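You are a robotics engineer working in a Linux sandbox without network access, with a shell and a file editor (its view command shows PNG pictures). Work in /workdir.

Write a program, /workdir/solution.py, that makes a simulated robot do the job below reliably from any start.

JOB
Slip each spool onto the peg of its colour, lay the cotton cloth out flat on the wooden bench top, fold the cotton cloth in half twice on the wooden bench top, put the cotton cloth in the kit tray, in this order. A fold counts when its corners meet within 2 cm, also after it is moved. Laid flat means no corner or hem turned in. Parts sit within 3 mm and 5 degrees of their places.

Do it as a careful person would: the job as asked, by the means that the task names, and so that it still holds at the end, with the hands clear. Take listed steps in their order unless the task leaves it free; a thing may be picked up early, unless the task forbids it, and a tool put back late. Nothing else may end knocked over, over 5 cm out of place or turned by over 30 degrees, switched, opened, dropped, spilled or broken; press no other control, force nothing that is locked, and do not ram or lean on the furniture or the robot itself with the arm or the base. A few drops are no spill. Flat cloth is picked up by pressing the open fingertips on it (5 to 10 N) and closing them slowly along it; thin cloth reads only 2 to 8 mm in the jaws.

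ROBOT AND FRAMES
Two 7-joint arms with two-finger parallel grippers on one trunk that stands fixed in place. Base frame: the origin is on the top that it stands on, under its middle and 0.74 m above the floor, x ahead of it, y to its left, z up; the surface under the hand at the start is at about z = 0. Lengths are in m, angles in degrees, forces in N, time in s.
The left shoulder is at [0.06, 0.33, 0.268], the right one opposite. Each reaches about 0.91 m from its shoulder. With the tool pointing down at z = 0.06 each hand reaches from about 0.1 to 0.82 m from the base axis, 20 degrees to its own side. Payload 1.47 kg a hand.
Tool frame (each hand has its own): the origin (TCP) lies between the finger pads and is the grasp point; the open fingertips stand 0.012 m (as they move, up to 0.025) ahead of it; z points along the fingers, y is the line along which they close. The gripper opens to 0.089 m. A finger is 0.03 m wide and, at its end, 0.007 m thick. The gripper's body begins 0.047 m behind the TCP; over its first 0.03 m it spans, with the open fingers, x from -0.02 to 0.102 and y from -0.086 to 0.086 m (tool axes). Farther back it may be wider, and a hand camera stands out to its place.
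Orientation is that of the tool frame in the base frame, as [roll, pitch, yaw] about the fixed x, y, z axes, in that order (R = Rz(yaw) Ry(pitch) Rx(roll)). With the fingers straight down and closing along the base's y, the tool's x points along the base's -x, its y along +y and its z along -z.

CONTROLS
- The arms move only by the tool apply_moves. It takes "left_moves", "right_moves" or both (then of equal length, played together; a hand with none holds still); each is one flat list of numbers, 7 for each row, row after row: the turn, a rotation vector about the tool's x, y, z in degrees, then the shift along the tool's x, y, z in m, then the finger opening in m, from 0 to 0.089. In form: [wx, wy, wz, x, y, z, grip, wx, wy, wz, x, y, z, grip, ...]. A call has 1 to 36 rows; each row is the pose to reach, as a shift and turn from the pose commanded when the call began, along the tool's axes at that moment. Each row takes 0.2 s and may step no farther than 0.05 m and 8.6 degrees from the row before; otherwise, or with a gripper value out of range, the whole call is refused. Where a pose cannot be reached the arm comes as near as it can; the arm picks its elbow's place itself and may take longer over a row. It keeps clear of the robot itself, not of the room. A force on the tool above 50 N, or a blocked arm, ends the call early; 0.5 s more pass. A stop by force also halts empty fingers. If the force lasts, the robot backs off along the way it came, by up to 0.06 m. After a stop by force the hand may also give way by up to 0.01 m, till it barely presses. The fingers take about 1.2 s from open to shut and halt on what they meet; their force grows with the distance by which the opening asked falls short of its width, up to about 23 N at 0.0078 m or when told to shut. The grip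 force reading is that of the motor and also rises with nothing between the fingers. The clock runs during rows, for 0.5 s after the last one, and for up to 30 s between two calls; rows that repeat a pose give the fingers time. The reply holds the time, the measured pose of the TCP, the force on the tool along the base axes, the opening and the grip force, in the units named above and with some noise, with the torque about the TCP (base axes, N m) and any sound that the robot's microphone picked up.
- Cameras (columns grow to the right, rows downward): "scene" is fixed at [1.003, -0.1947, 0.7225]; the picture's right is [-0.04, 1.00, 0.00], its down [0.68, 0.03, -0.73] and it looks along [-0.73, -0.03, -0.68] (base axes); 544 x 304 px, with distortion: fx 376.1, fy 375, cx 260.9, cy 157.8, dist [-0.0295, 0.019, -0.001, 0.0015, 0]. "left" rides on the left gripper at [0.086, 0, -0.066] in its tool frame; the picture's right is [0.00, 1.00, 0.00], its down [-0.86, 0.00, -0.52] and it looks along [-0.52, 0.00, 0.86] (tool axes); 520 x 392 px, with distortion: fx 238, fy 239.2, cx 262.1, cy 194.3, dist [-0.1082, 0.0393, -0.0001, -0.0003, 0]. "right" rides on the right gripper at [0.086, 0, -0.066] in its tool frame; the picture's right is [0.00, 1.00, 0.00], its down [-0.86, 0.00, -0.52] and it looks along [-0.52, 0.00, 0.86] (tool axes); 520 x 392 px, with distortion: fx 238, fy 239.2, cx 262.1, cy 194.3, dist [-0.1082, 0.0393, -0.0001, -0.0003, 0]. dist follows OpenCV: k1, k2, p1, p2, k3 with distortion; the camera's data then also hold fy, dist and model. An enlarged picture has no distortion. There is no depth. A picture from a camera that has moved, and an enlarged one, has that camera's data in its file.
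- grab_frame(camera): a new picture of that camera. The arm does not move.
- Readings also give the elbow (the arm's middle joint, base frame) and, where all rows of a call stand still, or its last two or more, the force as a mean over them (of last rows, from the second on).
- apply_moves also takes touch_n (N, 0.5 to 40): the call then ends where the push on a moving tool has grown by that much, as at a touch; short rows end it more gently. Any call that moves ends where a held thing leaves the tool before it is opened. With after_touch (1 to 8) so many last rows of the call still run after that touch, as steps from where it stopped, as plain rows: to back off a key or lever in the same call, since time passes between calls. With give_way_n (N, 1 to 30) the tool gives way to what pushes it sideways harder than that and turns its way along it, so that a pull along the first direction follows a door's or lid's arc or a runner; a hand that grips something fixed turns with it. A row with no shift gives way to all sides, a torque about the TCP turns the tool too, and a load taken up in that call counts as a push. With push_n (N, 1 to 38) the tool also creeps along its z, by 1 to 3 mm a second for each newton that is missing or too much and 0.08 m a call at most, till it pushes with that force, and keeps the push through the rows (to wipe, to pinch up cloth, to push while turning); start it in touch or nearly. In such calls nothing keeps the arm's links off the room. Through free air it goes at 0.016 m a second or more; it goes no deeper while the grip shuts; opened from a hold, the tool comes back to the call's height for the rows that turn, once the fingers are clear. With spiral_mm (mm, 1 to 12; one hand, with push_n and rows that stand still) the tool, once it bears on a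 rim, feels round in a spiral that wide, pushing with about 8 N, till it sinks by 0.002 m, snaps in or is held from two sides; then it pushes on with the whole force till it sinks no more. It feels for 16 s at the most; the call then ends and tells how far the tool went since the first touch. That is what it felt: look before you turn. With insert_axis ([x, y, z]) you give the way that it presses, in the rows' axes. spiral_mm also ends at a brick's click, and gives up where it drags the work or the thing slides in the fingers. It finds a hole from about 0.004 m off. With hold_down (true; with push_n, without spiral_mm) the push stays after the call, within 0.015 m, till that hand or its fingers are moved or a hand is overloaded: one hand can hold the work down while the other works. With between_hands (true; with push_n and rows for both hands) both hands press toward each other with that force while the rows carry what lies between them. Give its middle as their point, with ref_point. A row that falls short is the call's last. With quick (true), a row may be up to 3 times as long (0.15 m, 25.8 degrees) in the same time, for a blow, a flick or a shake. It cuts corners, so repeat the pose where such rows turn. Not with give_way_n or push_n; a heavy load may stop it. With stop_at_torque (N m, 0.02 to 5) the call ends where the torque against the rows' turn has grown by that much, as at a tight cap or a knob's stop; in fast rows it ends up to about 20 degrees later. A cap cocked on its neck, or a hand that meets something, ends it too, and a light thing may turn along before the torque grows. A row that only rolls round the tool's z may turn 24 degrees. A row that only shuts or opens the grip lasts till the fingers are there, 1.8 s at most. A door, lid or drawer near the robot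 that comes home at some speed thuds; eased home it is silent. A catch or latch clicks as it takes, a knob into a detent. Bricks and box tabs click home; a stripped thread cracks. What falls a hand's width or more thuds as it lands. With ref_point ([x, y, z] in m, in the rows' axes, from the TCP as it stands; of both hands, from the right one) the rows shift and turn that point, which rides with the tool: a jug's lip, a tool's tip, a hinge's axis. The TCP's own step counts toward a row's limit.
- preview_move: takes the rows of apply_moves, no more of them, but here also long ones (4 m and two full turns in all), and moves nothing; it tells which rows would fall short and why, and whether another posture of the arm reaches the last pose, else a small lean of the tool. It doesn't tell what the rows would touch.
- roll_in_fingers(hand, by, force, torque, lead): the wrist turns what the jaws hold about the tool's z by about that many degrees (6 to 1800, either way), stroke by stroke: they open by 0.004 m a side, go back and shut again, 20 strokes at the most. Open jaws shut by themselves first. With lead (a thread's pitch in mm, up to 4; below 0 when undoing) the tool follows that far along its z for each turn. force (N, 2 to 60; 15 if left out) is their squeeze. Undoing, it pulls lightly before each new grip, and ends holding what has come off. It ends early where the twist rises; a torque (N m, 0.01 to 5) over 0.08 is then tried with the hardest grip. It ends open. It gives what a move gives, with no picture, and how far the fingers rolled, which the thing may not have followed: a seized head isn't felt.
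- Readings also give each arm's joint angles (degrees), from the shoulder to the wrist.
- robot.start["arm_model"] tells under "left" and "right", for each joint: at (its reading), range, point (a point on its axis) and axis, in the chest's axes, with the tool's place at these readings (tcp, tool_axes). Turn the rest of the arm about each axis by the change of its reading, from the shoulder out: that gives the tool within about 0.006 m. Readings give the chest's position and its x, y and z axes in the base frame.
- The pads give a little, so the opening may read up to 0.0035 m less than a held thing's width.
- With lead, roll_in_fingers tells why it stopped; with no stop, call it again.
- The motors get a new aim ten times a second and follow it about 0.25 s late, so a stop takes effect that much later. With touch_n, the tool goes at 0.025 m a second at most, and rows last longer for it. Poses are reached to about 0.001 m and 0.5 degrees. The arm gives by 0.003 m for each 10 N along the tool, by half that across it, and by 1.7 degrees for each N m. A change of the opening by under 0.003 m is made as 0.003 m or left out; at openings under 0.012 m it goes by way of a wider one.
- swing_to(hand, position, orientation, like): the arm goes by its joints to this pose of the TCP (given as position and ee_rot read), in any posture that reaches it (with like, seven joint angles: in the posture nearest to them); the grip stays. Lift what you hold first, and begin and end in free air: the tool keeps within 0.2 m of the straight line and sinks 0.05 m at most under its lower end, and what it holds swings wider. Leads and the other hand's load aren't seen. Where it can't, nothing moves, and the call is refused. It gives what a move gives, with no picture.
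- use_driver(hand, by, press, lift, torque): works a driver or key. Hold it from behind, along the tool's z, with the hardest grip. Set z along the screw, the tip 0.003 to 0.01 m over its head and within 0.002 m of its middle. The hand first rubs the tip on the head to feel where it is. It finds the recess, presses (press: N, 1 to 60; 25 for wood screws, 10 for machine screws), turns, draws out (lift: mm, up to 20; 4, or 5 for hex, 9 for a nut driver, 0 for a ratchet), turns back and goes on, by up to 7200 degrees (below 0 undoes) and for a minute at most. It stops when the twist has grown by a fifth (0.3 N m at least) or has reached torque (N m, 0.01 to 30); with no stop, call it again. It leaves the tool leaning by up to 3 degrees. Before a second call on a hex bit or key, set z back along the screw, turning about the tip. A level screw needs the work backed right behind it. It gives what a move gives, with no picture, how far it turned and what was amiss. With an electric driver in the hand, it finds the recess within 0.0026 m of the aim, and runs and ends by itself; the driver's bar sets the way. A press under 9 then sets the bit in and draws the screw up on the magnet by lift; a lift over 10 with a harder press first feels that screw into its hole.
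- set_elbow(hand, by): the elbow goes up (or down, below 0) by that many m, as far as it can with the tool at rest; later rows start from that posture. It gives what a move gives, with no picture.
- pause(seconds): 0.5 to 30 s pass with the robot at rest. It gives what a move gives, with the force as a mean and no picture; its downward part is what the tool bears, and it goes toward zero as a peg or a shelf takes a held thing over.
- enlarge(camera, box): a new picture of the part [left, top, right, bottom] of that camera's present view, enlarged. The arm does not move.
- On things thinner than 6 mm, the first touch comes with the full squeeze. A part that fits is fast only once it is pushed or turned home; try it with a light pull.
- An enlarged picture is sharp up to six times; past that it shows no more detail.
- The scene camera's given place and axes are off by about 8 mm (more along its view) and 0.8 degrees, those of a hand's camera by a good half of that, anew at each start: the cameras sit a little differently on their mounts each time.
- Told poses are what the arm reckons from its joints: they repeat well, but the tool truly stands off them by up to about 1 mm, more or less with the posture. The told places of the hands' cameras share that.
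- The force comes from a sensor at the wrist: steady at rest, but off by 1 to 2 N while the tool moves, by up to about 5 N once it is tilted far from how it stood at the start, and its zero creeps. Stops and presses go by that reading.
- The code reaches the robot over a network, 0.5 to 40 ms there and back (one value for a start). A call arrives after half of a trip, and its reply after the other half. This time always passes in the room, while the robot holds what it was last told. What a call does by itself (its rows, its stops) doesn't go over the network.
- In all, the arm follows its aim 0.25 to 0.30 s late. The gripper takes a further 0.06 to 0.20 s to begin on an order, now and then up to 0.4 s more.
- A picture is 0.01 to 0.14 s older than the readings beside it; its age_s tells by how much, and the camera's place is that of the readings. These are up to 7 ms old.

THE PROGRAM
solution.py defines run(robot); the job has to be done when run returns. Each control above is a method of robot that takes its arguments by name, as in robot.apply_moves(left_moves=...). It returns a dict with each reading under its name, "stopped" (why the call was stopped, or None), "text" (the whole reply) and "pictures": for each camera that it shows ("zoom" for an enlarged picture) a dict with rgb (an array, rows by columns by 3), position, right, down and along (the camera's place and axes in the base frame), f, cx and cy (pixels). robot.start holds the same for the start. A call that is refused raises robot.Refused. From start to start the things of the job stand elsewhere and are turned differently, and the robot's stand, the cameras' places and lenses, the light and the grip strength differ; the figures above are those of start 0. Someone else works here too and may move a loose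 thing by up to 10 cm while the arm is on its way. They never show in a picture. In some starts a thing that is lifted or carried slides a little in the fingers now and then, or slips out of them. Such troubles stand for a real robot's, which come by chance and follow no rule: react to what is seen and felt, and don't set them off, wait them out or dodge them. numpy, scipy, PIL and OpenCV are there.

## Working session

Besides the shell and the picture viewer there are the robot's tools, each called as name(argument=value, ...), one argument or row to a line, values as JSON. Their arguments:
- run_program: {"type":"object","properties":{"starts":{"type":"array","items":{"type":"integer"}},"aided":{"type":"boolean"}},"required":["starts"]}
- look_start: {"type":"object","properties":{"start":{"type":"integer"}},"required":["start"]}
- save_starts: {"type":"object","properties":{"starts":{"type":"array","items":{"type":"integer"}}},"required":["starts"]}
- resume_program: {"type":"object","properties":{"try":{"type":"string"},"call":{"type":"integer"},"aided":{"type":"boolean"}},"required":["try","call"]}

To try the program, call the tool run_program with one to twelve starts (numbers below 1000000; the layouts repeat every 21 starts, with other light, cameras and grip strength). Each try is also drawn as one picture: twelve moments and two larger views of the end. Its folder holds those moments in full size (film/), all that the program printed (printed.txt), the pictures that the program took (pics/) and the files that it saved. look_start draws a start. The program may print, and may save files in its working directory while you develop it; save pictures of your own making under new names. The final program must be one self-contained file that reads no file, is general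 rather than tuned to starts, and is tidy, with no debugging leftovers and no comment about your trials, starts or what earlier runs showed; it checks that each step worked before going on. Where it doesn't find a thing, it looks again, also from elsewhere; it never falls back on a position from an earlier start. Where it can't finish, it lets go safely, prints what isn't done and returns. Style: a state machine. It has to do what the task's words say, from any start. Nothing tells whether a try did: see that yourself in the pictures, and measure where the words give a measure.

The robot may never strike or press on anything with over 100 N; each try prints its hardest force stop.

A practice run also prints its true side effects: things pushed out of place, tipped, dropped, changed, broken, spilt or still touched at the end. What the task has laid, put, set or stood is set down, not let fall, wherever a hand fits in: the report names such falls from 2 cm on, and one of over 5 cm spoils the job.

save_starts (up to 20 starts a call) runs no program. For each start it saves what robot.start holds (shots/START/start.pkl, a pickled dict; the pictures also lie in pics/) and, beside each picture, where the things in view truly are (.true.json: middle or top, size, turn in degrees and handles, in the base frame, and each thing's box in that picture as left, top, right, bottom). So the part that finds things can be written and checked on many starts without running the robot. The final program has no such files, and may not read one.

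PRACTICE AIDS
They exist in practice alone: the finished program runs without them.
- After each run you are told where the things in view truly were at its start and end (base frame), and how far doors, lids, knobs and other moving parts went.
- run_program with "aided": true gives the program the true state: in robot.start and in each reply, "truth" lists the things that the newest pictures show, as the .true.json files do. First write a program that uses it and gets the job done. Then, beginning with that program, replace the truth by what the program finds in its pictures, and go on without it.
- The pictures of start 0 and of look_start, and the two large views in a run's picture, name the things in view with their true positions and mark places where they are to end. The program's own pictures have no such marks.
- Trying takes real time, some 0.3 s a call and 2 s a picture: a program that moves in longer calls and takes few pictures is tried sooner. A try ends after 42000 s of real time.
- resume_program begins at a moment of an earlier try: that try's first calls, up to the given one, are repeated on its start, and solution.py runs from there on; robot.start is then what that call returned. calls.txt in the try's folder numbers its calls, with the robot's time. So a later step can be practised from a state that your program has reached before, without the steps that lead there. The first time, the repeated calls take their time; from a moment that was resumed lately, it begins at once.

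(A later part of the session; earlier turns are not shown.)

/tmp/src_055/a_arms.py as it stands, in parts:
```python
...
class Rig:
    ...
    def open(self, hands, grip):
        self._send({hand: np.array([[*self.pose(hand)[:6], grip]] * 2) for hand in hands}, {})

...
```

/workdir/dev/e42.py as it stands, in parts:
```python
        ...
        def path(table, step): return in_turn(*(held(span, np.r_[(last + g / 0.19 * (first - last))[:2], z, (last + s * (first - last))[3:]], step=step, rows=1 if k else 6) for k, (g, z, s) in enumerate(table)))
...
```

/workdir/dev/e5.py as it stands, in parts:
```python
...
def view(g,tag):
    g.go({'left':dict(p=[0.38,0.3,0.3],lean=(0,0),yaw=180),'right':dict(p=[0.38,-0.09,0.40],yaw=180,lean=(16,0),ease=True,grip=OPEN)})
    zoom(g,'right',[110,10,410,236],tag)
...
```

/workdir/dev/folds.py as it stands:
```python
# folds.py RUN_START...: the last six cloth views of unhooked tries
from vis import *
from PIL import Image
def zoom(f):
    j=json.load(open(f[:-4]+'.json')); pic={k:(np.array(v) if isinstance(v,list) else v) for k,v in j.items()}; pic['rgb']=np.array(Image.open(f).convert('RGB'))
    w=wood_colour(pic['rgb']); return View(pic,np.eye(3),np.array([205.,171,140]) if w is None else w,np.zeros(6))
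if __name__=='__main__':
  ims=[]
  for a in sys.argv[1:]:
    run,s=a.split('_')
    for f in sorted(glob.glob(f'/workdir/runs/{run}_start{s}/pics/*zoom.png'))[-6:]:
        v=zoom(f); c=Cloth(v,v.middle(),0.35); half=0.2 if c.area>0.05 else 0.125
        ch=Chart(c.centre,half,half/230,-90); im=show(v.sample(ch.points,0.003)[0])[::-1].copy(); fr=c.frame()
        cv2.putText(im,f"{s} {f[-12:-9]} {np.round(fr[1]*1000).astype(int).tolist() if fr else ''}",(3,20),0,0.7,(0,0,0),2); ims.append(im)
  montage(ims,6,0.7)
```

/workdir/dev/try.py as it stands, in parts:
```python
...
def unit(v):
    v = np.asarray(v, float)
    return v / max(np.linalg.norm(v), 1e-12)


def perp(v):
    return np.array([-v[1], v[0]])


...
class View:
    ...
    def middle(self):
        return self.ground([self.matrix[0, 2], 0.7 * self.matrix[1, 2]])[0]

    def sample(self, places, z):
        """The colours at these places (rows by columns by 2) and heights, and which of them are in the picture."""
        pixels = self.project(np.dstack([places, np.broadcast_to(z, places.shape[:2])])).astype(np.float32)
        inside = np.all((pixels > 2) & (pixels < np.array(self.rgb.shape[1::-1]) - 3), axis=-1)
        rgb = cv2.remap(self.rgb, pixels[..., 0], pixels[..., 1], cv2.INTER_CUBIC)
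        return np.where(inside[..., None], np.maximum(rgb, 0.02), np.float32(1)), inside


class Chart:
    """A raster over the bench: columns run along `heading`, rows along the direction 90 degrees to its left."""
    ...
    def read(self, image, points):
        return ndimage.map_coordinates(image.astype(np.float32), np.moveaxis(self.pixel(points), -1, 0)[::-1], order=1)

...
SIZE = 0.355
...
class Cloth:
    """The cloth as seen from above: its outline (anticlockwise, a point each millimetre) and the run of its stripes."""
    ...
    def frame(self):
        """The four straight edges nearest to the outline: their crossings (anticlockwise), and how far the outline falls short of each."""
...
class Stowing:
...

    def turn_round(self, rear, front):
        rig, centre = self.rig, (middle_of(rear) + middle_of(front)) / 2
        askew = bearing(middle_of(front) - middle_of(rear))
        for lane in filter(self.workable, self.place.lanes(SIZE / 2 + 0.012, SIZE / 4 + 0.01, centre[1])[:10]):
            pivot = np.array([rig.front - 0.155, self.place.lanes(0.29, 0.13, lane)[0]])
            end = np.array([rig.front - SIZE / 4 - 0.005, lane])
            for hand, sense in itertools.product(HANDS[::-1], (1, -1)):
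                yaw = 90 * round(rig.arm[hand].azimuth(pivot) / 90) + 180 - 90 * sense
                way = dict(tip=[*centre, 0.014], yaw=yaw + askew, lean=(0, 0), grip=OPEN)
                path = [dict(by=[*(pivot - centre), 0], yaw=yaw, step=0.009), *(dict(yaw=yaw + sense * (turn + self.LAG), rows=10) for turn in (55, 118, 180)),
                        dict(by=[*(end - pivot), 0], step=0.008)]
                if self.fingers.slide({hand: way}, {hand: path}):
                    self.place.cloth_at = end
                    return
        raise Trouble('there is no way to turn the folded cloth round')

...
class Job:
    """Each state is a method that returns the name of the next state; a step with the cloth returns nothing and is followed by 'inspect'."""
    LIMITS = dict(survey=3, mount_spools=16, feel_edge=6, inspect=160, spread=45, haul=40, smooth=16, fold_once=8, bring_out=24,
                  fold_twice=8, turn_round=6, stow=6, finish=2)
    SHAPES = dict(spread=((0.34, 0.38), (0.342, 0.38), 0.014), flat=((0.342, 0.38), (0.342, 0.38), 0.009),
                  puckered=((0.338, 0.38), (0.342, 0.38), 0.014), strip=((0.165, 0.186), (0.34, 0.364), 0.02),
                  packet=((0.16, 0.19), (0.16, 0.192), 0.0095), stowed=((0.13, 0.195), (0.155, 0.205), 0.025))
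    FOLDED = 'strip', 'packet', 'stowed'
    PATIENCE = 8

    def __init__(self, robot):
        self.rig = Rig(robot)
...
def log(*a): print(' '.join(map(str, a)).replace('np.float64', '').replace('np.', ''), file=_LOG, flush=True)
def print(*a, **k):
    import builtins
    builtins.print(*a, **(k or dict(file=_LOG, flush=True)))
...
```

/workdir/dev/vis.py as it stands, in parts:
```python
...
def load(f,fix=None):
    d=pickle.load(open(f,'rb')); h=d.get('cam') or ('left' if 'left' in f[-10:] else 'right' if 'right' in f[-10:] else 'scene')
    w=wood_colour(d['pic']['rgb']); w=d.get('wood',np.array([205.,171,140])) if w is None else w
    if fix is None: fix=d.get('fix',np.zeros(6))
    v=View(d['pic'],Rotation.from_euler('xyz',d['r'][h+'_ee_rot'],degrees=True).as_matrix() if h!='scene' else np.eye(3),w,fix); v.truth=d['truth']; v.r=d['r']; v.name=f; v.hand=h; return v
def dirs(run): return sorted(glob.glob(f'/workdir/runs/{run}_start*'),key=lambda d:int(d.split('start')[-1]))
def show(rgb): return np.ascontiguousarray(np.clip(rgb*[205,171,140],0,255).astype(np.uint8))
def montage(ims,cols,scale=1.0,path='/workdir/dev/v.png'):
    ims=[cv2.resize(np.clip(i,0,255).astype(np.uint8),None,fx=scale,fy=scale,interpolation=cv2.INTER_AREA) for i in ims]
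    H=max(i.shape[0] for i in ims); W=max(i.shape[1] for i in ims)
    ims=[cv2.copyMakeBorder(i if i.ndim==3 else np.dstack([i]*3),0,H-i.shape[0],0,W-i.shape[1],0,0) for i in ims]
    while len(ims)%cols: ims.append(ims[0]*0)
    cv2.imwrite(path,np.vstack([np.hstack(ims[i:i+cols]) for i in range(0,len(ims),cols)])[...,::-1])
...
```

```bash
cd /workdir/dev; cat > feat.py <<'E'
# feat.py: outline features of the last strip, packet and stowed views, with the true end spread
from vis import *
from folds import zoom
import re
END={'063':{441:26,462:10,423:21,424:24,425:9,426:15,427:3,428:16,429:9,430:10,431:8,438:11}}
def fault(c):
    fr=c.frame()
    if not fr: return None
    corners,gaps=fr; sides=np.roll(corners,1,0)-corners
    astray=np.min([np.abs((c.outline-k)@perp(unit(s))) for k,s in zip(corners,sides)],0)
    return dict(corners=corners,gaps=gaps*1000,astray=astray.max()*1000,sides=np.linalg.norm(sides,axis=1)*1000)
out=[]
for run in ['044','049','052','057','061','062','063']:
  for d in dirs(run):
    s=int(d.split('start')[-1]); true=None
    if os.path.exists(d+'/log.txt'):
        L=open(d+'/log.txt').read()
        if 'STATE finish' not in L: continue
        t=re.findall(r'TRUE inspect2.*',L)[-1]; true=eval(t.split('spread')[1])[1]; C=np.array(eval(re.search(r'(\[\[.*\]\])',t)[1]))
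        views=[load(f) for f in sorted(glob.glob(d+'/k*inspect*.pkl')) if 'fy' not in pickle.load(open(f,'rb'))['pic'] or True]
        views=[v for v in views if v.picture['rgb'].shape[:2]!=(392,520) ][-9:]
    else:
        if 'The job is done' not in open(d+'/printed.txt').read(): continue
        true=END.get(run,{}).get(s,-1); C=None
        views=[zoom(f) for f in sorted(glob.glob(d+'/pics/*zoom.png'))[-9:]]
    cs=[]
    for v in views:
        try: c=Cloth(v,v.middle(),0.35); cs.append((c,fault(c)))
        except Trouble: pass
    out.append(dict(run=run,s=s,true=true,C=C,f=[(c.area,f) for c,f in cs],ims=[(lambda ch:(ch.points[0,0],show(c.view.sample(ch.points,0.003 if k<len(cs)-1 else 0.012)[0])))(Chart(c.centre,0.2 if c.area>0.05 else 0.125,0.0005)) for k,(c,f) in enumerate(cs)]))
    print(run,s,true,[ (round(c.area/SIZE**2,2),f and int(round(max(f['gaps'].max(),f['astray'])))) for c,f in cs],flush=True)
pickle.dump(out,open('/tmp/feat.pkl','wb'))
E
time python3 feat.py
```

```text
044 63 19 []
044 101 23 []
044 134 16 []
044 135 6 []
044 136 9 []
044 137 7 []
044 139 9 []
044 141 14 []
044 142 10 []
044 143 6 []
044 144 6 []
044 147 17 []
049 152 17 []
049 155 9 []
049 156 9 []
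049 157 7 []
049 158 16 []
049 160 5 []
049 162 8 []
049 163 9 []
049 164 9 []
049 165 11 []
049 168 14 []
049 171 28 []
052 172 13 []
052 177 10 []
052 178 6 []
052 180 3 []
052 181 8 []
052 183 13 []
052 184 9 []
052 186 8 []
052 187 8 []
052 189 17 []
057 190 8 []
057 191 16 []
057 192 7 []
057 193 13 []
057 194 10 []
057 196 9 []
057 197 4 []
057 198 31 []
057 200 5 []
057 201 11 []
061 400 -1 [(1.01, 5), (1.0, 5), (1.0, 4), (0.5, 3), (0.5, 4), (0.25, 3), (0.25, 2), (0.25, 2), (0.25, 5)]
061 401 -1 [(0.8, 5), (1.0, 6), (1.01, 4), (0.51, 4), (0.51, 4), (0.25, 3), (0.25, 3), (0.25, 3), (0.26, 5)]
061 402 -1 [(1.02, 4), (1.03, 2), (1.03, 2), (0.51, 2), (0.51, 3), (0.26, 3), (0.26, 3), (0.26, 2), (0.26, 7)]
061 403 -1 [(0.78, 5), (0.98, 7), (0.99, 7), (0.49, 5), (0.49, 5), (0.25, 3), (0.24, 2), (0.24, 3), (0.26, 4)]
061 404 -1 [(0.69, 10), (0.99, 6), (0.99, 4), (0.5, 7), (0.5, 5), (0.25, 2), (0.25, 2), (0.25, 4), (0.24, 6)]
061 405 -1 [(0.77, 3), (0.96, 5), (0.96, 3), (0.49, 3), (0.48, 5), (0.24, 4), (0.24, 3), (0.24, 4), (0.25, 4)]
061 406 -1 [(0.77, 4), (1.0, 3), (1.01, 2), (0.5, 2), (0.5, 5), (0.26, 7), (0.26, 7), (0.25, 5), (0.26, 8)]
061 407 -1 [(0.73, 15), (0.96, 5), (0.97, 2), (0.49, 5), (0.48, 5), (0.23, 3), (0.24, 3), (0.23, 2), (0.25, 4)]
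061 408 -1 [(0.68, 22), (0.94, 6), (0.95, 6), (0.48, 4), (0.47, 6), (0.23, 2), (0.23, 2), (0.23, 2), (0.27, 6)]
061 409 -1 [(0.77, 5), (1.03, 3), (1.04, 3), (0.52, 3), (0.52, 4), (0.27, 3), (0.27, 2), (0.26, 2), (0.25, 4)]
061 410 -1 [(0.78, 10), (0.98, 7), (0.98, 4), (0.49, 7), (0.49, 6), (0.25, 3), (0.25, 3), (0.25, 3), (0.26, 3)]
062 412 -1 [(0.7, 6), (0.99, 5), (1.0, 5), (0.5, 5), (0.49, 4), (0.25, 4), (0.25, 4), (0.24, 2), (0.24, 4)]
062 413 -1 [(0.73, 6), (0.96, 4), (0.97, 4), (0.49, 3), (0.49, 3), (0.24, 2), (0.24, 2), (0.24, 3), (0.24, 6)]
062 414 -1 [(1.0, 6), (1.0, 4), (1.0, 4), (0.5, 4), (0.5, 5), (0.25, 3), (0.25, 3), (0.25, 2), (0.24, 3)]
062 415 -1 [(0.77, 5), (0.97, 5), (0.98, 3), (0.49, 11), (0.49, 12), (0.24, 3), (0.25, 3), (0.24, 4), (0.25, 4)]
062 416 -1 [(0.74, 15), (0.99, 6), (0.99, 5), (0.5, 11), (0.49, 12), (0.26, 4), (0.25, 3), (0.25, 4), (0.26, 4)]
062 417 -1 [(0.75, 6), (1.02, 4), (1.02, 3), (0.51, 4), (0.51, 5), (0.26, 3), (0.26, 3), (0.25, 2), (0.25, 4)]
062 418 -1 [(0.73, 5), (0.96, 6), (0.97, 4), (0.49, 2), (0.48, 4), (0.24, 3), (0.24, 2), (0.24, 3), (0.26, 6)]
062 419 -1 [(0.75, 5), (0.97, 4), (0.98, 3), (0.49, 3), (0.49, 4), (0.24, 3), (0.25, 3), (0.24, 3), (0.26, 5)]
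062 421 -1 [(0.79, 3), (1.01, 6), (1.01, 4), (0.51, 3), (0.51, 4), (0.25, 2), (0.25, 3), (0.25, 3), (0.24, 9)]
062 422 -1 [(1.0, 7), (1.02, 2), (0.51, 4), (0.5, 6), (0.5, 6), (0.25, 3), (0.25, 3), (0.24, 3), (0.26, 3)]
062 432 -1 [(0.77, 5), (1.0, 5), (1.01, 4), (0.51, 2), (0.51, 4), (0.25, 3), (0.26, 2), (0.25, 3), (0.25, 5)]
063 423 21 [(0.76, 3), (1.0, 4), (1.0, 4), (0.5, 8), (0.5, 9), (0.25, 4), (0.25, 3), (0.24, 2), (0.26, 9)]
063 424 24 [(0.74, 8), (0.97, 10), (0.98, 3), (0.5, 19), (0.49, 18), (0.25, 3), (0.25, 4), (0.25, 4), (0.26, 7)]
063 425 9 [(1.01, 6), (1.0, 4), (0.51, 4), (0.5, 5), (0.5, 4), (0.25, 4), (0.26, 3), (0.25, 6), (0.25, 4)]
063 426 15 [(0.78, 5), (0.99, 5), (0.99, 4), (0.49, 9), (0.49, 10), (0.25, 3), (0.25, 2), (0.24, 3), (0.26, 6)]
063 427 3 [(0.74, 4), (1.0, 6), (1.02, 2), (0.51, 3), (0.51, 4), (0.26, 2), (0.26, 2), (0.25, 3), (0.25, 4)]
063 428 16 [(0.68, 10), (0.99, 4), (1.0, 3), (0.5, 4), (0.5, 4), (0.25, 3), (0.25, 3), (0.24, 2), (0.23, 11)]
063 429 9 [(0.7, 6), (1.01, 4), (1.02, 3), (0.51, 3), (0.51, 4), (0.26, 3), (0.26, 3), (0.26, 4), (0.26, 4)]
063 430 10 [(0.82, 5), (1.02, 8), (1.04, 5), (0.51, 5), (0.51, 5), (0.26, 3), (0.26, 4), (0.26, 4), (0.28, 5)]
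063 431 8 [(0.77, 9), (1.04, 10), (1.04, 7), (0.52, 7), (0.52, 6), (0.26, 3), (0.27, 3), (0.26, 5), (0.25, 5)]
063 438 11 [(0.71, 8), (1.0, 6), (1.01, 4), (0.51, 4), (0.49, 6), (0.26, 3), (0.26, 3), (0.26, 5), (0.26, 4)]
063 441 26 [(1.0, 3), (1.0, 4), (0.51, 4), (0.5, 6), (0.5, 6), (0.25, 8), (0.26, 8), (0.26, 6), (0.26, 8)]
063 462 10 [(1.0, 12), (1.0, 6), (1.02, 9), (0.51, 3), (0.5, 4), (0.24, 4), (0.25, 6), (0.24, 6), (0.22, 6)]
real	1m25.553s
user	1m16.860s
sys	0m7.434s
```

```bash
cd /workdir; for d in runs/0[3-5]*_start*; do [ -f $d/log.txt ] || continue; s=$(grep "^STATE" $d/log.txt | awk '$2!="inspect" && $2!="mount_spools" && $2!="survey" && $2!="feel_edge"{printf "%s ", $2}' | sed 's/spread/S/g; s/haul/h/g; s/smooth/m/g; s/fold_once/F1/g; s/bring_out/b/g; s/fold_twice/F2/g; s/turn_round/T/g; s/stow/W/g'); echo "$s" | grep -qE "F1.* S " && echo "$(basename $d) $s"; done; sed -n 1,241p src/b_sight.py | sed -n 1,120p
```

```text
034_start22 S h F1 b b b h h S S S S S S S S S S h h h h h h h h h h 
034_start38 S S h S h S S S h h h S h S h h F1 b b b h h S S 
035_start27 S h F1 b F2 T b W S S h S h F1 
035_start37 S h F1 b F2 T b W S S h S 
036_start51 S S h S h S h F1 b F2 S 
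037_start68 S S S S h F1 S S h F1 S S S S 
037_start78 S h S h S h F1 b h S S h F1 b F2 T b W finish 
041_start115 S h m F1 b F2 T b W pat b b b S S S h S h m F1 b F2 T b W pat finish 
042_start109 S S S h m F1 b F2 T b W S S S h m F1 b F2 T b W finish 
042_start114 S S h S h m F1 b F2 T b W S h S S S h m F1 b F2 T b W finish 
042_start118 S S h S h m S h h m h F1 b h S S h S h h m F1 b F2 T b W finish 
042_start119 S h m F1 b F2 T b W S S S S S S S S S 
042_start120 S h S h m F1 b F2 F2 F2 S S h h m F1 b F2 T b W finish 
045_start152 S S S S S S S h S h m F1 b b b b b b b b b b b b b b F2 T h S S S h m F1 b b b b b b F2 T b b b b 


# ---------------------------------------------------------------- pictures

class View:
    """A picture with the place of its camera. Its colours are scaled so that the bench's wood is (1, 1, 1).

    `fix` is the mounting error of the camera: a shift and a rotation vector in the frame of the tool.
    """

    def __init__(self, picture, tool, wood, fix=np.zeros(6)):
        self.picture, self.tool, self.wood = picture, tool, wood
        self.rgb = ((picture['rgb'] + 4.0) / wood).astype(np.float32)
        turn = tool @ Rotation.from_rotvec(fix[3:]).as_matrix() @ tool.T
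        self.position = np.array(picture['position']) + tool @ fix[:3]
        self.axes = turn @ np.array([picture['right'], picture['down'], picture['along']], float).T
        self.matrix = np.array([[picture['f'], 0, picture['cx']], [0, picture.get('fy', picture['f']), picture['cy']], [0, 0, 1.0]])
        self.lens = np.array(picture.get('dist', np.zeros(5)), float)

    def placed(self, position, axes):
        other = copy.copy(self)
        other.position, other.axes = position, axes
        return other

    def refixed(self, fix):
        plain = np.array([self.picture[k] for k in ('right', 'down', 'along')], float).T
        return self.placed(self.picture['position'] + self.tool @ fix[:3],
                           self.tool @ Rotation.from_rotvec(fix[3:]).as_matrix() @ self.tool.T @ plain)

    def project(self, points):
        seen = (np.asarray(points, float) - self.position) @ self.axes
        flat = seen[..., :2] / np.maximum(seen[..., 2:], 1e-3)
        x, y = np.moveaxis(np.clip(flat, -2, 2), -1, 0)
        k1, k2, p1, p2, k3 = self.lens
        r2 = x * x + y * y
        gain = 1 + r2 * (k1 + r2 * (k2 + r2 * k3))
        bent = np.stack([x * gain + 2 * p1 * x * y + p2 * (r2 + 2 * x * x), y * gain + p1 * (r2 + 2 * y * y) + 2 * p2 * x * y], -1)
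        return bent * self.matrix.diagonal()[:2] + self.matrix[:2, 2]

    def ground(self, pixels):
        flat = cv2.undistortPoints(np.asarray(pixels, float).reshape(-1, 1, 2), self.matrix, self.lens)[:, 0]
        rays = np.c_[flat, np.ones(len(flat))] @ self.axes.T
        return self.position[:2] - rays[:, :2] * self.position[2] / np.minimum(rays[:, 2:], -1e-3)

    def middle(self):
        return self.ground([self.matrix[0, 2], 0.7 * self.matrix[1, 2]])[0]

    def sample(self, places, z):
        """The colours at these places (rows by columns by 2) and heights, and which of them are in the picture."""
        pixels = self.project(np.dstack([places, np.broadcast_to(z, places.shape[:2])])).astype(np.float32)
        inside = np.all((pixels > 2) & (pixels < np.array(self.rgb.shape[1::-1]) - 3), axis=-1)
        rgb = cv2.remap(self.rgb, pixels[..., 0], pixels[..., 1], cv2.INTER_CUBIC)
        return np.where(inside[..., None], np.maximum(rgb, 0.02), np.float32(1)), inside


class Chart:
    """A raster over the bench: columns run along `heading`, rows along the direction 90 degrees to its left."""

    def __init__(self, centre, half, step, heading=0.0):
        self.centre, self.step = np.array(centre[:2], float), step
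        self.axes = np.array([towards(heading), towards(heading + 90)])
        self.middle = np.round(np.broadcast_to(half, 2) / step)
        columns, rows = np.meshgrid(*(np.arange(2 * m + 1) for m in self.middle))
        self.points = self.place(np.stack([columns, rows], -1))

    def place(self, pixels):
        return self.centre + (np.asarray(pixels) - self.middle) * self.step @ self.axes

    def pixel(self, points):
        return (np.asarray(points) - self.centre) @ self.axes.T / self.step + self.middle

    def read(self, image, points):
        return ndimage.map_coordinates(image.astype(np.float32), np.moveaxis(self.pixel(points), -1, 0)[::-1], order=1)

    def _mean(self, image, reach, inside):
        span = np.arange(-int(reach / self.step), int(reach / self.step) + 1) * self.step
        kernel = inside(np.dstack(np.meshgrid(span, span)))
        return cv2.filter2D(image.astype(np.float32), -1, kernel / kernel.sum())

    def ring_mean(self, image, inner, outer):
        return self._mean(image, outer, lambda off: np.abs(2 * np.linalg.norm(off, axis=-1) - inner - outer) <= outer - inner)

    def band_mean(self, image, heading, inner, outer, half):
        """The mean over two bands across this heading, one ahead and one behind."""
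        along = self.axes @ towards(heading)
        return self._mean(image, np.hypot(outer, half),
                          lambda off: (np.abs(2 * np.abs(off @ along) - inner - outer) <= outer - inner) & (np.abs(off @ perp(along)) <= half))

    def peaks(self, score, least, apart):
        best = (score > least) & (score == ndimage.maximum_filter(score, 2 * int(apart / self.step) + 1))
        found = []
        for point in self.points[best][np.argsort(-score[best])]:
            if all(dist(point, other) > apart for other in found):
                found.append(point)
        return found


def blur(image, sigma):
    return cv2.GaussianBlur(image.astype(np.float32), (0, 0), sigma)


def disc(radius):
    return cv2.getStructuringElement(cv2.MORPH_ELLIPSE, (2 * int(radius) + 1,) * 2)


def opened(mask, radius):
    return cv2.morphologyEx(mask.astype(np.uint8), cv2.MORPH_OPEN, disc(radius)) > 0


def closed(mask, radius):
    return cv2.morphologyEx(mask.astype(np.uint8), cv2.MORPH_CLOSE, disc(radius)) > 0


def tint(rgb):
    return np.log(rgb[..., ::2] / rgb[..., 1:2])


def off_tint(rgb, wanted):
    return np.linalg.norm(tint(rgb) - wanted, axis=-1)
```

```bash
cd /workdir/dev; python3 - <<'E'
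import pickle,glob
for f in sorted(glob.glob('/workdir/runs/057_start191/k*inspect*.pkl'))[-4:]:
    d=pickle.load(open(f,'rb')); print(f,d['pic']['rgb'].shape,list(d['pic']))
E
for r in 035_start27 035_start37 041_start115 042_start109 042_start114 042_start119; do echo == $r; awk '/^STOW/{p=1} p' ../runs/$r/log.txt | grep -E "^(TROUBLE|LAY_BY|DRAW|PINCH|STATE (spread|fold_once|finish))|STOP" | cut -c1-200 | head -12; python3 - <<E
import pickle,glob,re
fs=sorted(glob.glob('/workdir/runs/$r/k*.pkl'))
for f in (fs[3],fs[-1]):
    t=pickle.load(open(f,'rb'))['truth']
    print([(x['name'],[round(c,3) for c in x.get('centre',x.get('top',[0]))],x.get('yaw')) for x in t if 'tray' in x['name'] or 'spool' in x['name']])
E
done
```

```text
/workdir/runs/057_start191/k213_inspect2_right.pkl (392, 520, 3) ['position', 'right', 'down', 'along', 'f', 'cx', 'cy', 'age_s', 'rgb']
/workdir/runs/057_start191/k214_inspect2_left.pkl (392, 520, 3) ['position', 'right', 'down', 'along', 'f', 'cx', 'cy', 'fy', 'dist', 'model', 'age_s', 'rgb']
/workdir/runs/057_start191/k227_inspect2_left.pkl (392, 520, 3) ['position', 'right', 'down', 'along', 'f', 'cx', 'cy', 'age_s', 'rgb']
/workdir/runs/057_start191/k228_inspect2_left.pkl (392, 520, 3) ['position', 'right', 'down', 'along', 'f', 'cx', 'cy', 'fy', 'dist', 'model', 'age_s', 'rgb']
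== 035_start27
STATE spread t 335.5 real 2332
LAY_BY (False, 0, [([446, 385], 0.89), ([228, 285], 0.52)], 'arms(21, 21)-23')
PINCH ({'left': ([410, 376], -112, [-4.0, -11.0]), 'right': ([348, 239], 240, [-0.0, -0.0])}, [(0.0084, 14.9), (0.0032, 3.2)])
  [183] t=357.2 l p=[0.2972, -0.0521, 0.3769] o=[-90, -4, -11] F=[-0.1, -4.2, -0.2] w=0.004 gf=20.6 j=[6, -15, 40, 106, 21, 81, 133] touch_n=1.2 STOP stopped in row 1 (left hand): the force on the too
  [184] t=358.2 l p=[0.2972, -0.0526, 0.3769] o=[-90, -4, -12] F=[-0.2, -4.0, 0.5] w=0.004 gf=21.0 j=[6, -15, 40, 106, 21, 81, 133] touch_n=2.5 STOP stopped in row 1 (left hand): the force on the tool
LAY_BY (True, 0, [([446, 385], 0.89), ([367, 212], 0.73)], [419, -75])
STATE spread t 378.3 real 2901
PINCH ({'left': ([470, 32], 83, [0.0, 0.0]), 'right': ([536, -122], 180, [-0.0, 0.0])}, [(0.0032, 7.1), (0.0163, 18.9)])
  [202] t=395.1 l p=[0.3, -0.037, 0.3744] o=[90, 0, 0] F=[0.2, 0.1, 0.2] w=0.0021 gf=4.1 j=[41, -7, 14, 101, 2, 86, -35] touch_n=1.2 STOP stopped in row 1 (left hand): the force on the tool changed by
  [203] t=397.4 l p=[0.2998, -0.0033, 0.3748] o=[90, 0, 0] F=[0.0, -1.9, 0.1] w=0.0021 gf=4.2 j=[40, -13, 12, 106, 3, 86, -38] touch_n=2.5 STOP stopped in row 2 (left hand): the force on the tool chan
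LAY_BY (True, 180, [([443, 57], 0.38), ([550, -152], 0.62)], [419, -75])
STATE spread t 441.2 real 3716
[('twine spool', [0.376, 0.237, 0.027], 150.0), ('twine spool', [0.416, 0.329, 0.027], 150.0), ('twine spool', [0.268, 0.31, 0.027], 150.0), ('twine spool', [0.339, 0.385, 0.027], 150.0), ('kit tray', [0.352, 0.318, 0.006], -30.0), ('kit tray', [0.368, 0.345, 0.025], -30.0)]
[('twine spool', [0.354, 0.499, 0.027], -163.0), ('twine spool', [0.405, 0.47, 0.027], 173.0), ('twine spool', [0.458, 0.441, 0.027], 172.0), ('twine spool', [0.511, 0.411, 0.027], 148.0), ('kit tray', [0.353, 0.317, 0.006], -30.0), ('kit tray', [0.369, 0.345, 0.025], -30.0)]
== 035_start37
STATE spread t 337.8 real 2400
PINCH ({'left': ([407, 425], 242, [-0.0, -0.0]), 'right': ([462, 248], 155, [-0.0, 0.0])}, [(0.0123, 27.6), (0.0044, 28.0)])
  [177] t=354.8 l p=[0.3493, -0.031, 0.376] o=[-90, 0, 0] F=[0.2, -2.2, -0.3] w=0.012 gf=27.9 j=[-2, -4, 50, 96, 3, 87, 138] touch_n=1.2 STOP stopped in row 1 (left hand): the force on the tool change
  [178] t=356.1 l p=[0.3498, -0.0199, 0.375] o=[-90, 0, 0] F=[0.0, 0.1, -0.4] w=0.0 gf=0.1 j=[-2, -6, 49, 97, 5, 87, 136] touch_n=2.5 STOP stopped in row 1 (left hand): the force on the tool changed b
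LAY_BY failed (None, 180, [([388, 451], 0.83), ([462, 215], 0.85)], 'arms(12, 12)11')
TROUBLE the cloth slipped out of the fingers ['spread:1742', 'spread:1317', '<genexpr>:1317', 'g:1889', 'lay_by:1363', 'carry:1245'] arms(12, 12)11
STATE spread t 398.9 real 3045
PINCH ({'left': ([471, -68], 138, [-0.0, 0.0]), 'right': ([561, -155], 454, [-2.0, 24.0])}, [(0.0036, 28.1), (0.004, 27.7)])
  [216] t=416.2 l p=[0.3442, -0.0394, 0.3778] o=[89, 0, -1] F=[-0.1, -5.8, -0.9] w=0.0036 gf=28.5 j=[42, -2, 10, 95, 1, 86, -39] touch_n=1.2 STOP stopped in row 1 (left hand): the force on the tool ch
  [217] t=417.3 l p=[0.3416, -0.038, 0.379] o=[88, 0, -1] F=[0.0, -5.1, -0.9] w=0.0036 gf=28.0 j=[41, -3, 10, 96, 1, 86, -40] touch_n=2.5 STOP stopped in row 1 (left hand): the force on the tool chang
LAY_BY (True, 0, [([475, -31], 0.01), ([593, -183], 0.22)], [469, -60])
STATE spread t 459.8 real 3914
[('twine spool', [0.522, 0.371, 0.027], -109.0), ('twine spool', [0.424, 0.394, 0.027], -109.0), ('twine spool', [0.469, 0.251, 0.027], -109.0), ('twine spool', [0.383, 0.308, 0.027], -109.0), ('kit tray', [0.447, 0.333, 0.006], 71.0), ('kit tray', [0.417, 0.344, 0.025], 71.0)]
[('twine spool', [0.27, 0.302, 0.027], -122.0), ('twine spool', [0.29, 0.359, 0.027], -106.0), ('twine spool', [0.31, 0.416, 0.027], -80.0), ('twine spool', [0.33, 0.472, 0.027], -77.0), ('kit tray', [0.449, 0.334, 0.006], 70.0)]
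== 041_start115
TROUBLE the end of the cloth is out of reach ['bring_out:1973', 'bring:1674'] l33rim-3
TROUBLE the end of the cloth is out of reach ['bring_out:1973', 'bring:1674'] l33rim-2
TROUBLE the end of the cloth is out of reach ['bring_out:1973', 'bring:1674'] l33rim-2
STATE spread t 367.4 real 1110
  [219] t=381.1 l p=[0.3312, 0.391, 0.047] o=[134, 8, -9] F=[0.6, -0.6, 0.3] w=0.0015 gf=28.0 j=[-11, -16, -4, 171, 26, 22, -85]  STOP stopped in row 2 (right hand): the held thing left the tool; the 
  [219] t=381.1 r p=[0.3887, 0.2183, 0.0422] o=[109, 0, 0] F=[0.5, 0.2, -0.1] w=0.0 gf=20.7 j=[59, 45, 0, 83, 0, 52, 130]  STOP stopped in row 2 (right hand): the held thing left the tool; the command
PINCH ({'left': ([335, 387], 134, [8.0, -9.0]), 'right': ([388, 218], 109, [-0.0, 0.0])}, [(0.0015, 27.5), (0.0024, 5.7)])
  [225] t=396.7 l p=[0.3488, -0.1993, 0.3749] o=[115, 2, -4] F=[0.8, -1.5, 0.1] w=0.0015 gf=27.4 j=[32, 34, 51, 58, -27, 95, 9] touch_n=1.2 STOP stopped in row 1 (left hand): the force on the tool cha
  [226] t=398.1 l p=[0.3484, -0.1886, 0.3744] o=[115, 2, -4] F=[0.8, -3.0, 0.1] w=0.0015 gf=27.8 j=[29, 31, 52, 62, -25, 93, 8] touch_n=2.5 STOP stopped in row 1 (left hand): the force on the tool cha
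LAY_BY (True, 0, [([329, 393], 'fresh1:4.0'), ([388, 218], 'fresh1:4.0')], [469, -225])
STATE spread t 414.6 real 1273
PINCH ({'left': ([561, -137], 221, [-0.0, -0.0]), 'right': ([399, -321], 217, [-0.0, -0.0])}, [(0.002, 28.3), (0.002, 27.6)])
[('twine spool', [0.357, 0.366, 0.027], -21.0), ('twine spool', [0.331, 0.269, 0.027], -21.0), ('twine spool', [0.475, 0.311, 0.027], -21.0), ('twine spool', [0.416, 0.226, 0.027], -21.0), ('kit tray', [0.392, 0.29, 0.006], 159.0), ('kit tray', [0.381, 0.261, 0.025], 159.0)]
[('twine spool', [0.421, 0.111, 0.027], -59.0), ('twine spool', [0.364, 0.133, 0.027], -42.0), ('twine spool', [0.308, 0.155, 0.027], -53.0), ('twine spool', [0.252, 0.175, 0.027], -43.0), ('kit tray', [0.393, 0.291, 0.006], 159.0), ('kit tray', [0.381, 0.262, 0.025], 159.0)]
== 042_start109
STATE spread t 455.1 real 1315
PINCH ({'left': ([320, 426], 122, [6.0, -10.0]), 'right': ([394, 273], 122, [-0.0, 0.0])}, [(0.0016, 27.4), (0.0019, 27.6)])
  [274] t=477.0 l p=[0.3495, -0.0746, 0.3765] o=[90, 0, 0] F=[0.6, -1.7, -0.5] w=0.0016 gf=27.5 j=[3, 8, 57, 87, -7, 89, -31] touch_n=1.2 STOP stopped in row 1 (left hand): the force on the tool chang
  [275] t=478.6 l p=[0.3492, -0.0602, 0.3756] o=[90, 0, 0] F=[0.3, -3.5, -0.6] w=0.0016 gf=27.8 j=[0, 4, 56, 90, -3, 88, -34] touch_n=2.5 STOP stopped in row 1 (left hand): the force on the tool chang
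LAY_BY (True, 0, [([316, 432], 'fresh1:4.0'), ([394, 273], 'fresh1:4.0')], [469, -90])
STATE spread t 497.5 real 1487
PINCH ({'left': ([562, -23], 216, [-0.0, -0.0]), 'right': ([358, -198], 219, [-0.0, -0.0])}, [(0.0035, 5.5), (0.0026, 4.0)])
  [293] t=518.5 l p=[0.3499, 0.0814, 0.3746] o=[-90, 0, 0] F=[0.5, -2.0, -0.8] w=0.0035 gf=5.0 j=[39, -18, 2, 111, 0, 87, 130] touch_n=1.2 STOP stopped in row 2 (left hand): the force on the tool chan
LAY_BY (True, 180, [([562, -23], '#0:1.6'), ([358, -198], '#0:1.6')], [469, -60])
STATE spread t 536.3 real 1589
PINCH ({'left': ([595, 74], 183, [-0.0, -0.0]), 'right': ([354, -70], 229, [-0.0, -0.0])}, [(0.0029, 5.7), (0.0019, 28.3)])
  [309] t=555.3 l p=[0.348, 0.0954, 0.3741] o=[-90, 0, 0] F=[0.6, -1.6, -0.9] w=0.0026 gf=4.4 j=[23, -20, 13, 113, 4, 87, 125] touch_n=1.2 STOP stopped in row 2 (left hand): the force on the tool chan
[('twine spool', [0.316, 0.303, 0.027], 78.0), ('twine spool', [0.416, 0.292, 0.027], 78.0), ('twine spool', [0.354, 0.428, 0.027], 78.0), ('twine spool', [0.446, 0.383, 0.027], 78.0), ('kit tray', [0.386, 0.35, 0.006], -102.0), ('kit tray', [0.417, 0.343, 0.025], -102.0)]
[('twine spool', [0.563, 0.402, 0.027], 91.0), ('twine spool', [0.55, 0.342, 0.027], 86.0), ('twine spool', [0.537, 0.284, 0.027], 54.0), ('twine spool', [0.524, 0.225, 0.027], 60.0), ('kit tray', [0.388, 0.348, 0.006], -102.0), ('kit tray', [0.419, 0.341, 0.025], -102.0)]
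== 042_start114
STATE spread t 475.6 real 1365
PINCH ({'left': ([316, 411], -36, [10.0, -7.0]), 'right': ([441, 313], 169, [24.0, -5.0])}, [(0.0041, 28.0), (0.002, 28.3)])
  [281] t=500.7 l p=[0.3497, -0.0653, 0.3756] o=[-90, 0, 0] F=[-0.1, -0.6, 1.0] w=0.0041 gf=27.9 j=[-4, 7, 62, 89, -6, 88, 148] touch_n=1.2 STOP stopped in row 1 (left hand): the force on the tool cha
  [282] t=502.0 l p=[0.3492, -0.0571, 0.376] o=[-90, 0, 0] F=[-0.5, -2.1, 1.0] w=0.0041 gf=28.1 j=[-6, 4, 61, 90, -3, 88, 146] touch_n=2.5 STOP stopped in row 1 (left hand): the force on the tool chan
LAY_BY (True, 0, [([309, 416], 'fresh1:4.0'), ([433, 315], 'fresh1:4.0')], [469, -75])
STATE spread t 549.6 real 1611
LAY_BY (False, 0, [([370, -18], '#0:2.6'), ([215, -62], '#0:2.6')], 'arms(11, 12)-1')
PINCH ({'left': ([220, -68], 134, [8.0, -9.0]), 'right': ([370, -18], -111, [-0.0, -0.0])}, [(0.0122, 24.7), (0.0024, 4.1)])
  [316] t=576.0 l p=[0.3481, -0.1137, 0.3748] o=[89, 0, 0] F=[-1.9, 0.6, 0.4] w=0.0119 gf=23.6 j=[57, 11, 0, 79, 0, 90, -34] touch_n=1.2 STOP stopped in row 1 (left hand): the force on the tool change
  [317] t=577.0 l p=[0.3476, -0.1117, 0.3755] o=[90, 0, 0] F=[-1.9, 0.3, 0.1] w=0.0119 gf=23.4 j=[57, 11, 0, 79, 0, 90, -33] touch_n=2.5 STOP stopped in row 1 (left hand): the force on the tool change
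LAY_BY failed (None, 180, [([215, -62], '#0:2.6'), ([370, -18], '#0:2.6')], 'arms(23, 21)-15')
TROUBLE no safe path ['spread:1950', 'spread:1465', '<genexpr>:1465', 'g:2101', 'lay_by:1528', '_carry3:2137', '_carry2:2127', 'carry:1347', 'go:347', 'move:319'] arms(23, 21)-15
[('twine spool', [0.312, 0.392, 0.027], 31.0), ('twine spool', [0.372, 0.311, 0.027], 31.0), ('twine spool', [0.428, 0.451, 0.027], 31.0), ('twine spool', [0.459, 0.352, 0.027], 31.0), ('kit tray', [0.394, 0.373, 0.006], -149.0), ('kit tray', [0.41, 0.346, 0.025], -149.0)]
[('twine spool', [0.556, 0.286, 0.027], 12.0), ('twine spool', [0.504, 0.255, 0.027], 26.0), ('twine spool', [0.453, 0.222, 0.027], -2.0), ('twine spool', [0.403, 0.192, 0.027], 6.0), ('kit tray', [0.395, 0.374, 0.006], -148.0), ('kit tray', [0.412, 0.347, 0.025], -148.0)]
== 042_start119
STATE spread t 406.5 real 1196
PINCH ({'left': ([313, 378], -40, [0.0, -0.0]), 'right': ([430, 260], 140, [-0.0, 0.0])}, [(0.0016, 28.4), (0.0016, 27.9)])
  [237] t=430.0 l p=[0.3487, -0.0855, 0.3756] o=[-90, 0, 0] F=[-0.2, -0.8, -0.7] w=0.0016 gf=28.2 j=[16, 9, 44, 85, -6, 89, 149] touch_n=1.2 STOP stopped in row 1 (left hand): the force on the tool ch
  [238] t=431.4 l p=[0.3484, -0.0745, 0.3767] o=[-90, 0, 0] F=[-0.3, -2.1, -0.6] w=0.0016 gf=28.3 j=[15, 6, 43, 87, -4, 88, 147] touch_n=2.5 STOP stopped in row 1 (left hand): the force on the tool ch
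LAY_BY (True, 0, [([313, 378], 'fresh1:4.0'), ([430, 260], 'fresh1:4.0')], [469, -105])
STATE spread t 451.8 real 1365
PINCH ({'left': ([557, -43], 179, [-0.0, 0.0]), 'right': ([424, -161], 229, [-0.0, -0.0])}, [(0.012, 27.0), (0.0031, 28.1)])
  [256] t=472.4 l p=[0.3481, 0.0011, 0.3746] o=[-90, 0, 0] F=[-0.2, 0.0, -0.4] w=0.012 gf=25.6 j=[53, -8, -4, 101, -1, 86, 139] touch_n=1.2 STOP stopped in row 3 (left hand): the force on the tool cha
  [257] t=473.6 l p=[0.3485, 0.0085, 0.3742] o=[-90, 0, 0] F=[-0.2, -0.1, -0.4] w=0.012 gf=25.9 j=[53, -8, -4, 102, -1, 86, 139] touch_n=2.5 STOP stopped in row 1 (left hand): the force on the tool ch
LAY_BY (True, 180, [([557, -43], '#0:0.8'), ([424, -161], '#0:0.8')], [469, -105])
STATE spread t 516.3 real 1529
DRAW (False, [74, -846], 0.0, [435, -105])
[('twine spool', [0.331, 0.387, 0.027], 12.0), ('twine spool', [0.361, 0.292, 0.027], 12.0), ('twine spool', [0.46, 0.405, 0.027], 12.0), ('twine spool', [0.456, 0.302, 0.027], 12.0), ('kit tray', [0.401, 0.343, 0.006], -168.0), ('kit tray', [0.408, 0.312, 0.025], -168.0)]
[('twine spool', [0.524, 0.194, 0.027], -5.0), ('twine spool', [0.465, 0.182, 0.027], 0.0), ('twine spool', [0.407, 0.17, 0.027], -20.0), ('twine spool', [0.347, 0.158, 0.027], -15.0), ('kit tray', [0.404, 0.332, 0.006], -168.0), ('kit tray', [0.41, 0.301, 0.025], -168.0)]
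```

```bash
cd /workdir/dev; sed -i "s/views=\[v for v in views if v.picture\['rgb'\].shape\[:2\]!=(392,520) \]\[-9:\]/views=[v for v in views if 'fy' not in v.picture][-9:]/" feat.py; time python3 feat.py | head -44 | sort -k3 -n
```

```text
052 180 3 [(0.98, 5), (0.99, 5), (0.99, 4), (0.5, 3), (0.49, 5), (0.25, 3), (0.25, 2), (0.25, 4), (0.26, 4)]
057 197 4 [(0.68, 10), (0.99, 5), (1.0, 3), (0.5, 3), (0.5, 3), (0.25, 3), (0.25, 2), (0.25, 2), (0.25, 4)]
049 160 5 [(0.71, 4), (0.98, 3), (0.99, 3), (0.49, 2), (0.49, 6), (0.25, 3), (0.25, 3), (0.24, 3), (0.26, 5)]
057 200 5 [(0.69, 6), (0.99, 7), (1.0, 5), (0.5, 3), (0.5, 4), (0.25, 3), (0.25, 2), (0.24, 2), (0.25, 4)]
044 135 6 [(0.79, 9), (0.99, 5), (1.0, 5), (0.5, 5), (0.5, 4), (0.25, 2), (0.25, 3), (0.25, 3), (0.25, 5)]
044 143 6 [(0.74, 8), (0.97, 5), (0.99, 4), (0.49, 3), (0.49, 3), (0.25, 4), (0.25, 3), (0.25, 4), (0.23, 4)]
044 144 6 [(0.73, 5), (0.99, 3), (1.0, 2), (0.5, 3), (0.5, 4), (0.25, 2), (0.25, 3), (0.25, 2), (0.25, 2)]
052 178 6 [(0.98, 4), (0.98, 4), (0.99, 3), (0.5, 3), (0.5, 4), (0.25, 3), (0.25, 2), (0.24, 3), (0.26, 3)]
044 137 7 [(0.72, 4), (0.99, 5), (1.0, 4), (0.5, 3), (0.5, 3), (0.25, 3), (0.25, 3), (0.25, 4), (0.26, 4)]
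049 157 7 [(0.99, 3), (0.99, 4), (0.99, 5), (0.49, 3), (0.48, 2), (0.25, 4), (0.25, 2), (0.25, 5), (0.23, 5)]
057 192 7 [(0.79, 6), (0.99, 5), (0.99, 3), (0.49, 3), (0.49, 4), (0.25, 2), (0.25, 2), (0.24, 3), (0.26, 3)]
049 162 8 [(0.77, 5), (0.98, 4), (0.98, 4), (0.49, 17), (0.49, 15), (0.24, 4), (0.25, 4), (0.24, 4), (0.24, 5)]
052 181 8 [(0.77, 4), (0.98, 3), (0.98, 4), (0.49, 2), (0.48, 7), (0.25, 4), (0.25, 4), (0.24, 5), (0.26, 4)]
052 186 8 [(0.72, 4), (0.99, 5), (0.99, 5), (0.5, 3), (0.49, 3), (0.25, 2), (0.25, 2), (0.24, 3), (0.26, 4)]
052 187 8 [(0.72, 5), (0.98, 5), (0.99, 3), (0.5, 3), (0.5, 3), (0.25, 7), (0.25, 7), (0.25, 5), (0.26, 8)]
057 190 8 [(0.78, 3), (0.99, 5), (1.0, 3), (0.5, 3), (0.5, 3), (0.25, 3), (0.25, 2), (0.24, 2), (0.25, 5)]
044 136 9 [(0.72, 9), (0.98, 9), (1.0, 4), (0.5, 4), (0.49, 4), (0.25, 4), (0.25, 2), (0.25, 3), (0.25, 4)]
044 139 9 [(0.68, 3), (0.99, 4), (0.99, 4), (0.5, 3), (0.49, 3), (0.25, 3), (0.25, 3), (0.24, 4), (0.25, 4)]
049 155 9 [(0.81, 4), (0.99, 8), (0.99, 5), (0.5, 3), (0.49, 3), (0.25, 2), (0.25, 2), (0.24, 3), (0.24, 5)]
049 156 9 [(0.76, 4), (0.98, 5), (0.99, 4), (0.49, 3), (0.49, 4), (0.25, 2), (0.25, 2), (0.24, 4), (0.26, 4)]
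049 163 9 [(0.78, 3), (0.99, 5), (1.0, 3), (0.5, 4), (0.5, 6), (0.25, 2), (0.25, 2), (0.25, 3), (0.26, 4)]
049 164 9 [(0.8, 3), (0.99, 5), (1.0, 3), (0.5, 2), (0.49, 4), (0.25, 4), (0.25, 4), (0.25, 3), (0.26, 5)]
052 184 9 [(0.73, 4), (0.96, 7), (0.97, 5), (0.49, 3), (0.48, 4), (0.24, 3), (0.24, 2), (0.24, 2), (0.26, 3)]
057 196 9 [(0.76, 12), (0.98, 3), (0.99, 2), (0.49, 3), (0.49, 4), (0.25, 7), (0.25, 7), (0.25, 4), (0.26, 9)]
044 142 10 [(0.66, 10), (0.96, 8), (0.98, 5), (0.49, 2), (0.49, 3), (0.25, 3), (0.25, 3), (0.24, 3), (0.25, 4)]
052 177 10 [(0.79, 10), (1.0, 7), (0.99, 6), (0.5, 8), (0.49, 7), (0.25, 2), (0.25, 3), (0.24, 3), (0.26, 8)]
057 194 10 [(0.78, 15), (0.99, 8), (0.99, 7), (0.49, 10), (0.48, 8), (0.25, 6), (0.25, 3), (0.25, 9), (0.26, 6)]
049 165 11 [(0.98, 8), (0.99, 8), (0.99, 5), (0.5, 3), (0.49, 5), (0.25, 3), (0.25, 3), (0.25, 4), (0.26, 3)]
052 172 13 [(0.68, 8), (0.99, 6), (0.98, 3), (0.49, 5), (0.49, 4), (0.25, 5), (0.25, 4), (0.24, 4), (0.26, 3)]
052 183 13 [(0.67, 6), (0.97, 5), (0.98, 5), (0.49, 14), (0.49, 10), (0.24, 4), (0.25, 4), (0.24, 4), (0.25, 5)]
057 193 13 [(0.71, 5), (0.99, 5), (0.99, 4), (0.49, 7), (0.49, 8), (0.25, 3), (0.25, 3), (0.25, 2), (0.24, 8)]
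044 141 14 [(0.99, 6), (0.99, 6), (0.99, 5), (0.5, 7), (0.49, 5), (0.25, 6), (0.25, 5), (0.25, 6), (0.23, 5)]
049 168 14 [(0.73, 10), (0.98, 5), (0.98, 5), (0.5, 6), (0.49, 6), (0.25, 4), (0.25, 4), (0.25, 5), (0.23, 4)]
044 134 16 [(0.72, 20), (0.99, 10), (1.0, 2), (0.5, 4), (0.5, 3), (0.25, 3), (0.25, 7), (0.25, 8), (0.26, 10)]
049 158 16 [(0.69, 6), (0.99, 12), (1.0, 8), (0.5, 4), (0.5, 4), (0.25, 2), (0.25, 3), (0.24, 2), (0.25, 6)]
057 191 16 [(0.98, 5), (0.98, 4), (0.49, 8), (0.49, 6), (0.49, 7), (0.25, 3), (0.25, 4), (0.24, 5), (0.26, 4)]
044 147 17 [(0.78, 4), (0.99, 5), (0.98, 4), (0.49, 4), (0.49, 4), (0.25, 6), (0.25, 6), (0.25, 7), (0.26, 6)]
049 152 17 [(0.77, 5), (0.98, 5), (0.98, 4), (0.49, 6), (0.49, 4), (0.25, 3), (0.25, 3), (0.25, 4), (0.25, 4)]
052 189 17 [(0.77, 6), (0.98, 5), (0.99, 5), (0.5, 5), (0.48, 5), (0.24, 2), (0.25, 3), (0.24, 6), (0.26, 6)]
044 63 19 [(0.98, 7), (0.98, 6), (0.5, 4), (0.49, 5), (0.49, 10), (0.25, 7), (0.25, 7), (0.25, 5), (0.23, 9)]
044 101 23 [(0.63, 5), (0.99, 6), (0.99, 4), (0.5, 2), (0.49, 4), (0.25, 4), (0.25, 3), (0.25, 3), (0.24, 8)]
049 171 28 [(0.99, 5), (0.99, 3), (0.99, 3), (0.5, 5), (0.49, 10), (0.24, 3), (0.25, 3), (0.24, 4), (0.25, 3)]
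057 198 31 [(0.73, 8), (0.99, 4), (0.99, 4), (0.5, 14), (0.5, 15), (0.25, 10), (0.25, 12), (0.25, 10), (0.26, 13)]
real	1m31.600s
user	1m25.122s
sys	0m7.921s
```

```bash
cd /workdir/dev; cat > stw.py <<'E'
from vis import *
out=pickle.load(open('/tmp/feat.pkl','rb'))
sel=[o for o in out if o['true']>=16 or max(o['f'][-1][1]['gaps'])>=7]
sel.sort(key=lambda o:-o['true'])
ims=[]
for o in sel:
    p0,im=o['ims'][-1]; im=im.copy()
    if o['C'] is not None:
        for c in o['C']: cv2.circle(im,tuple(np.round((c[:2]/1000-p0)/0.0005).astype(int).tolist()),3,(255,0,0),-1)
    f=o['f'][-1][1]
    im=im[::-1].copy()
    cv2.putText(im,f"{o['s']} T{o['true']} {np.round(f['gaps']).astype(int).tolist()} {f['astray']:.0f}",(3,22),0,0.8,(0,0,0),2); ims.append(im)
print(len(ims)); montage(ims,5,0.75)
E
python3 stw.py
```

```text
Traceback (most recent call last):
  File "/workdir/dev/stw.py", line 3, in <module>
    sel=[o for o in out if o['true']>=16 or max(o['f'][-1][1]['gaps'])>=7]
                                                ~~~~~~^^^^
IndexError: list index out of range
```

View /workdir/dev/v.png

```text
The path /workdir/dev/v.png does not exist. Please provide a valid path.
```

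```bash
cd /workdir/dev; python3 feat.py > /tmp/feat.txt; python3 stw.py
```

```text
bash: 22490 Killed                     python3 feat.py > /tmp/feat.txt
Traceback (most recent call last):
  File "/workdir/dev/stw.py", line 3, in <module>
    sel=[o for o in out if o['true']>=16 or max(o['f'][-1][1]['gaps'])>=7]
                                                ~~~~~~^^^^
IndexError: list index out of range
```

View /workdir/dev/v.png

```text
The path /workdir/dev/v.png does not exist. Please provide a valid path.
```

```bash
cd /workdir/dev; sed -i "s/(ch.points\[0,0\],show/(ch.points[0,0].copy(),show/; s/0.2 if c.area>0.05 else 0.125,0.0005)/0.2 if c.area>0.05 else 0.125,0.0008 if c.area>0.05 else 0.0005)/" feat.py; python3 feat.py > /tmp/feat.txt; python3 stw.py; free -m
```

```text
19
               total        used        free      shared  buff/cache   available
Mem:            3984         631        2073          13        1516        3353
Swap:              0           0           0
```

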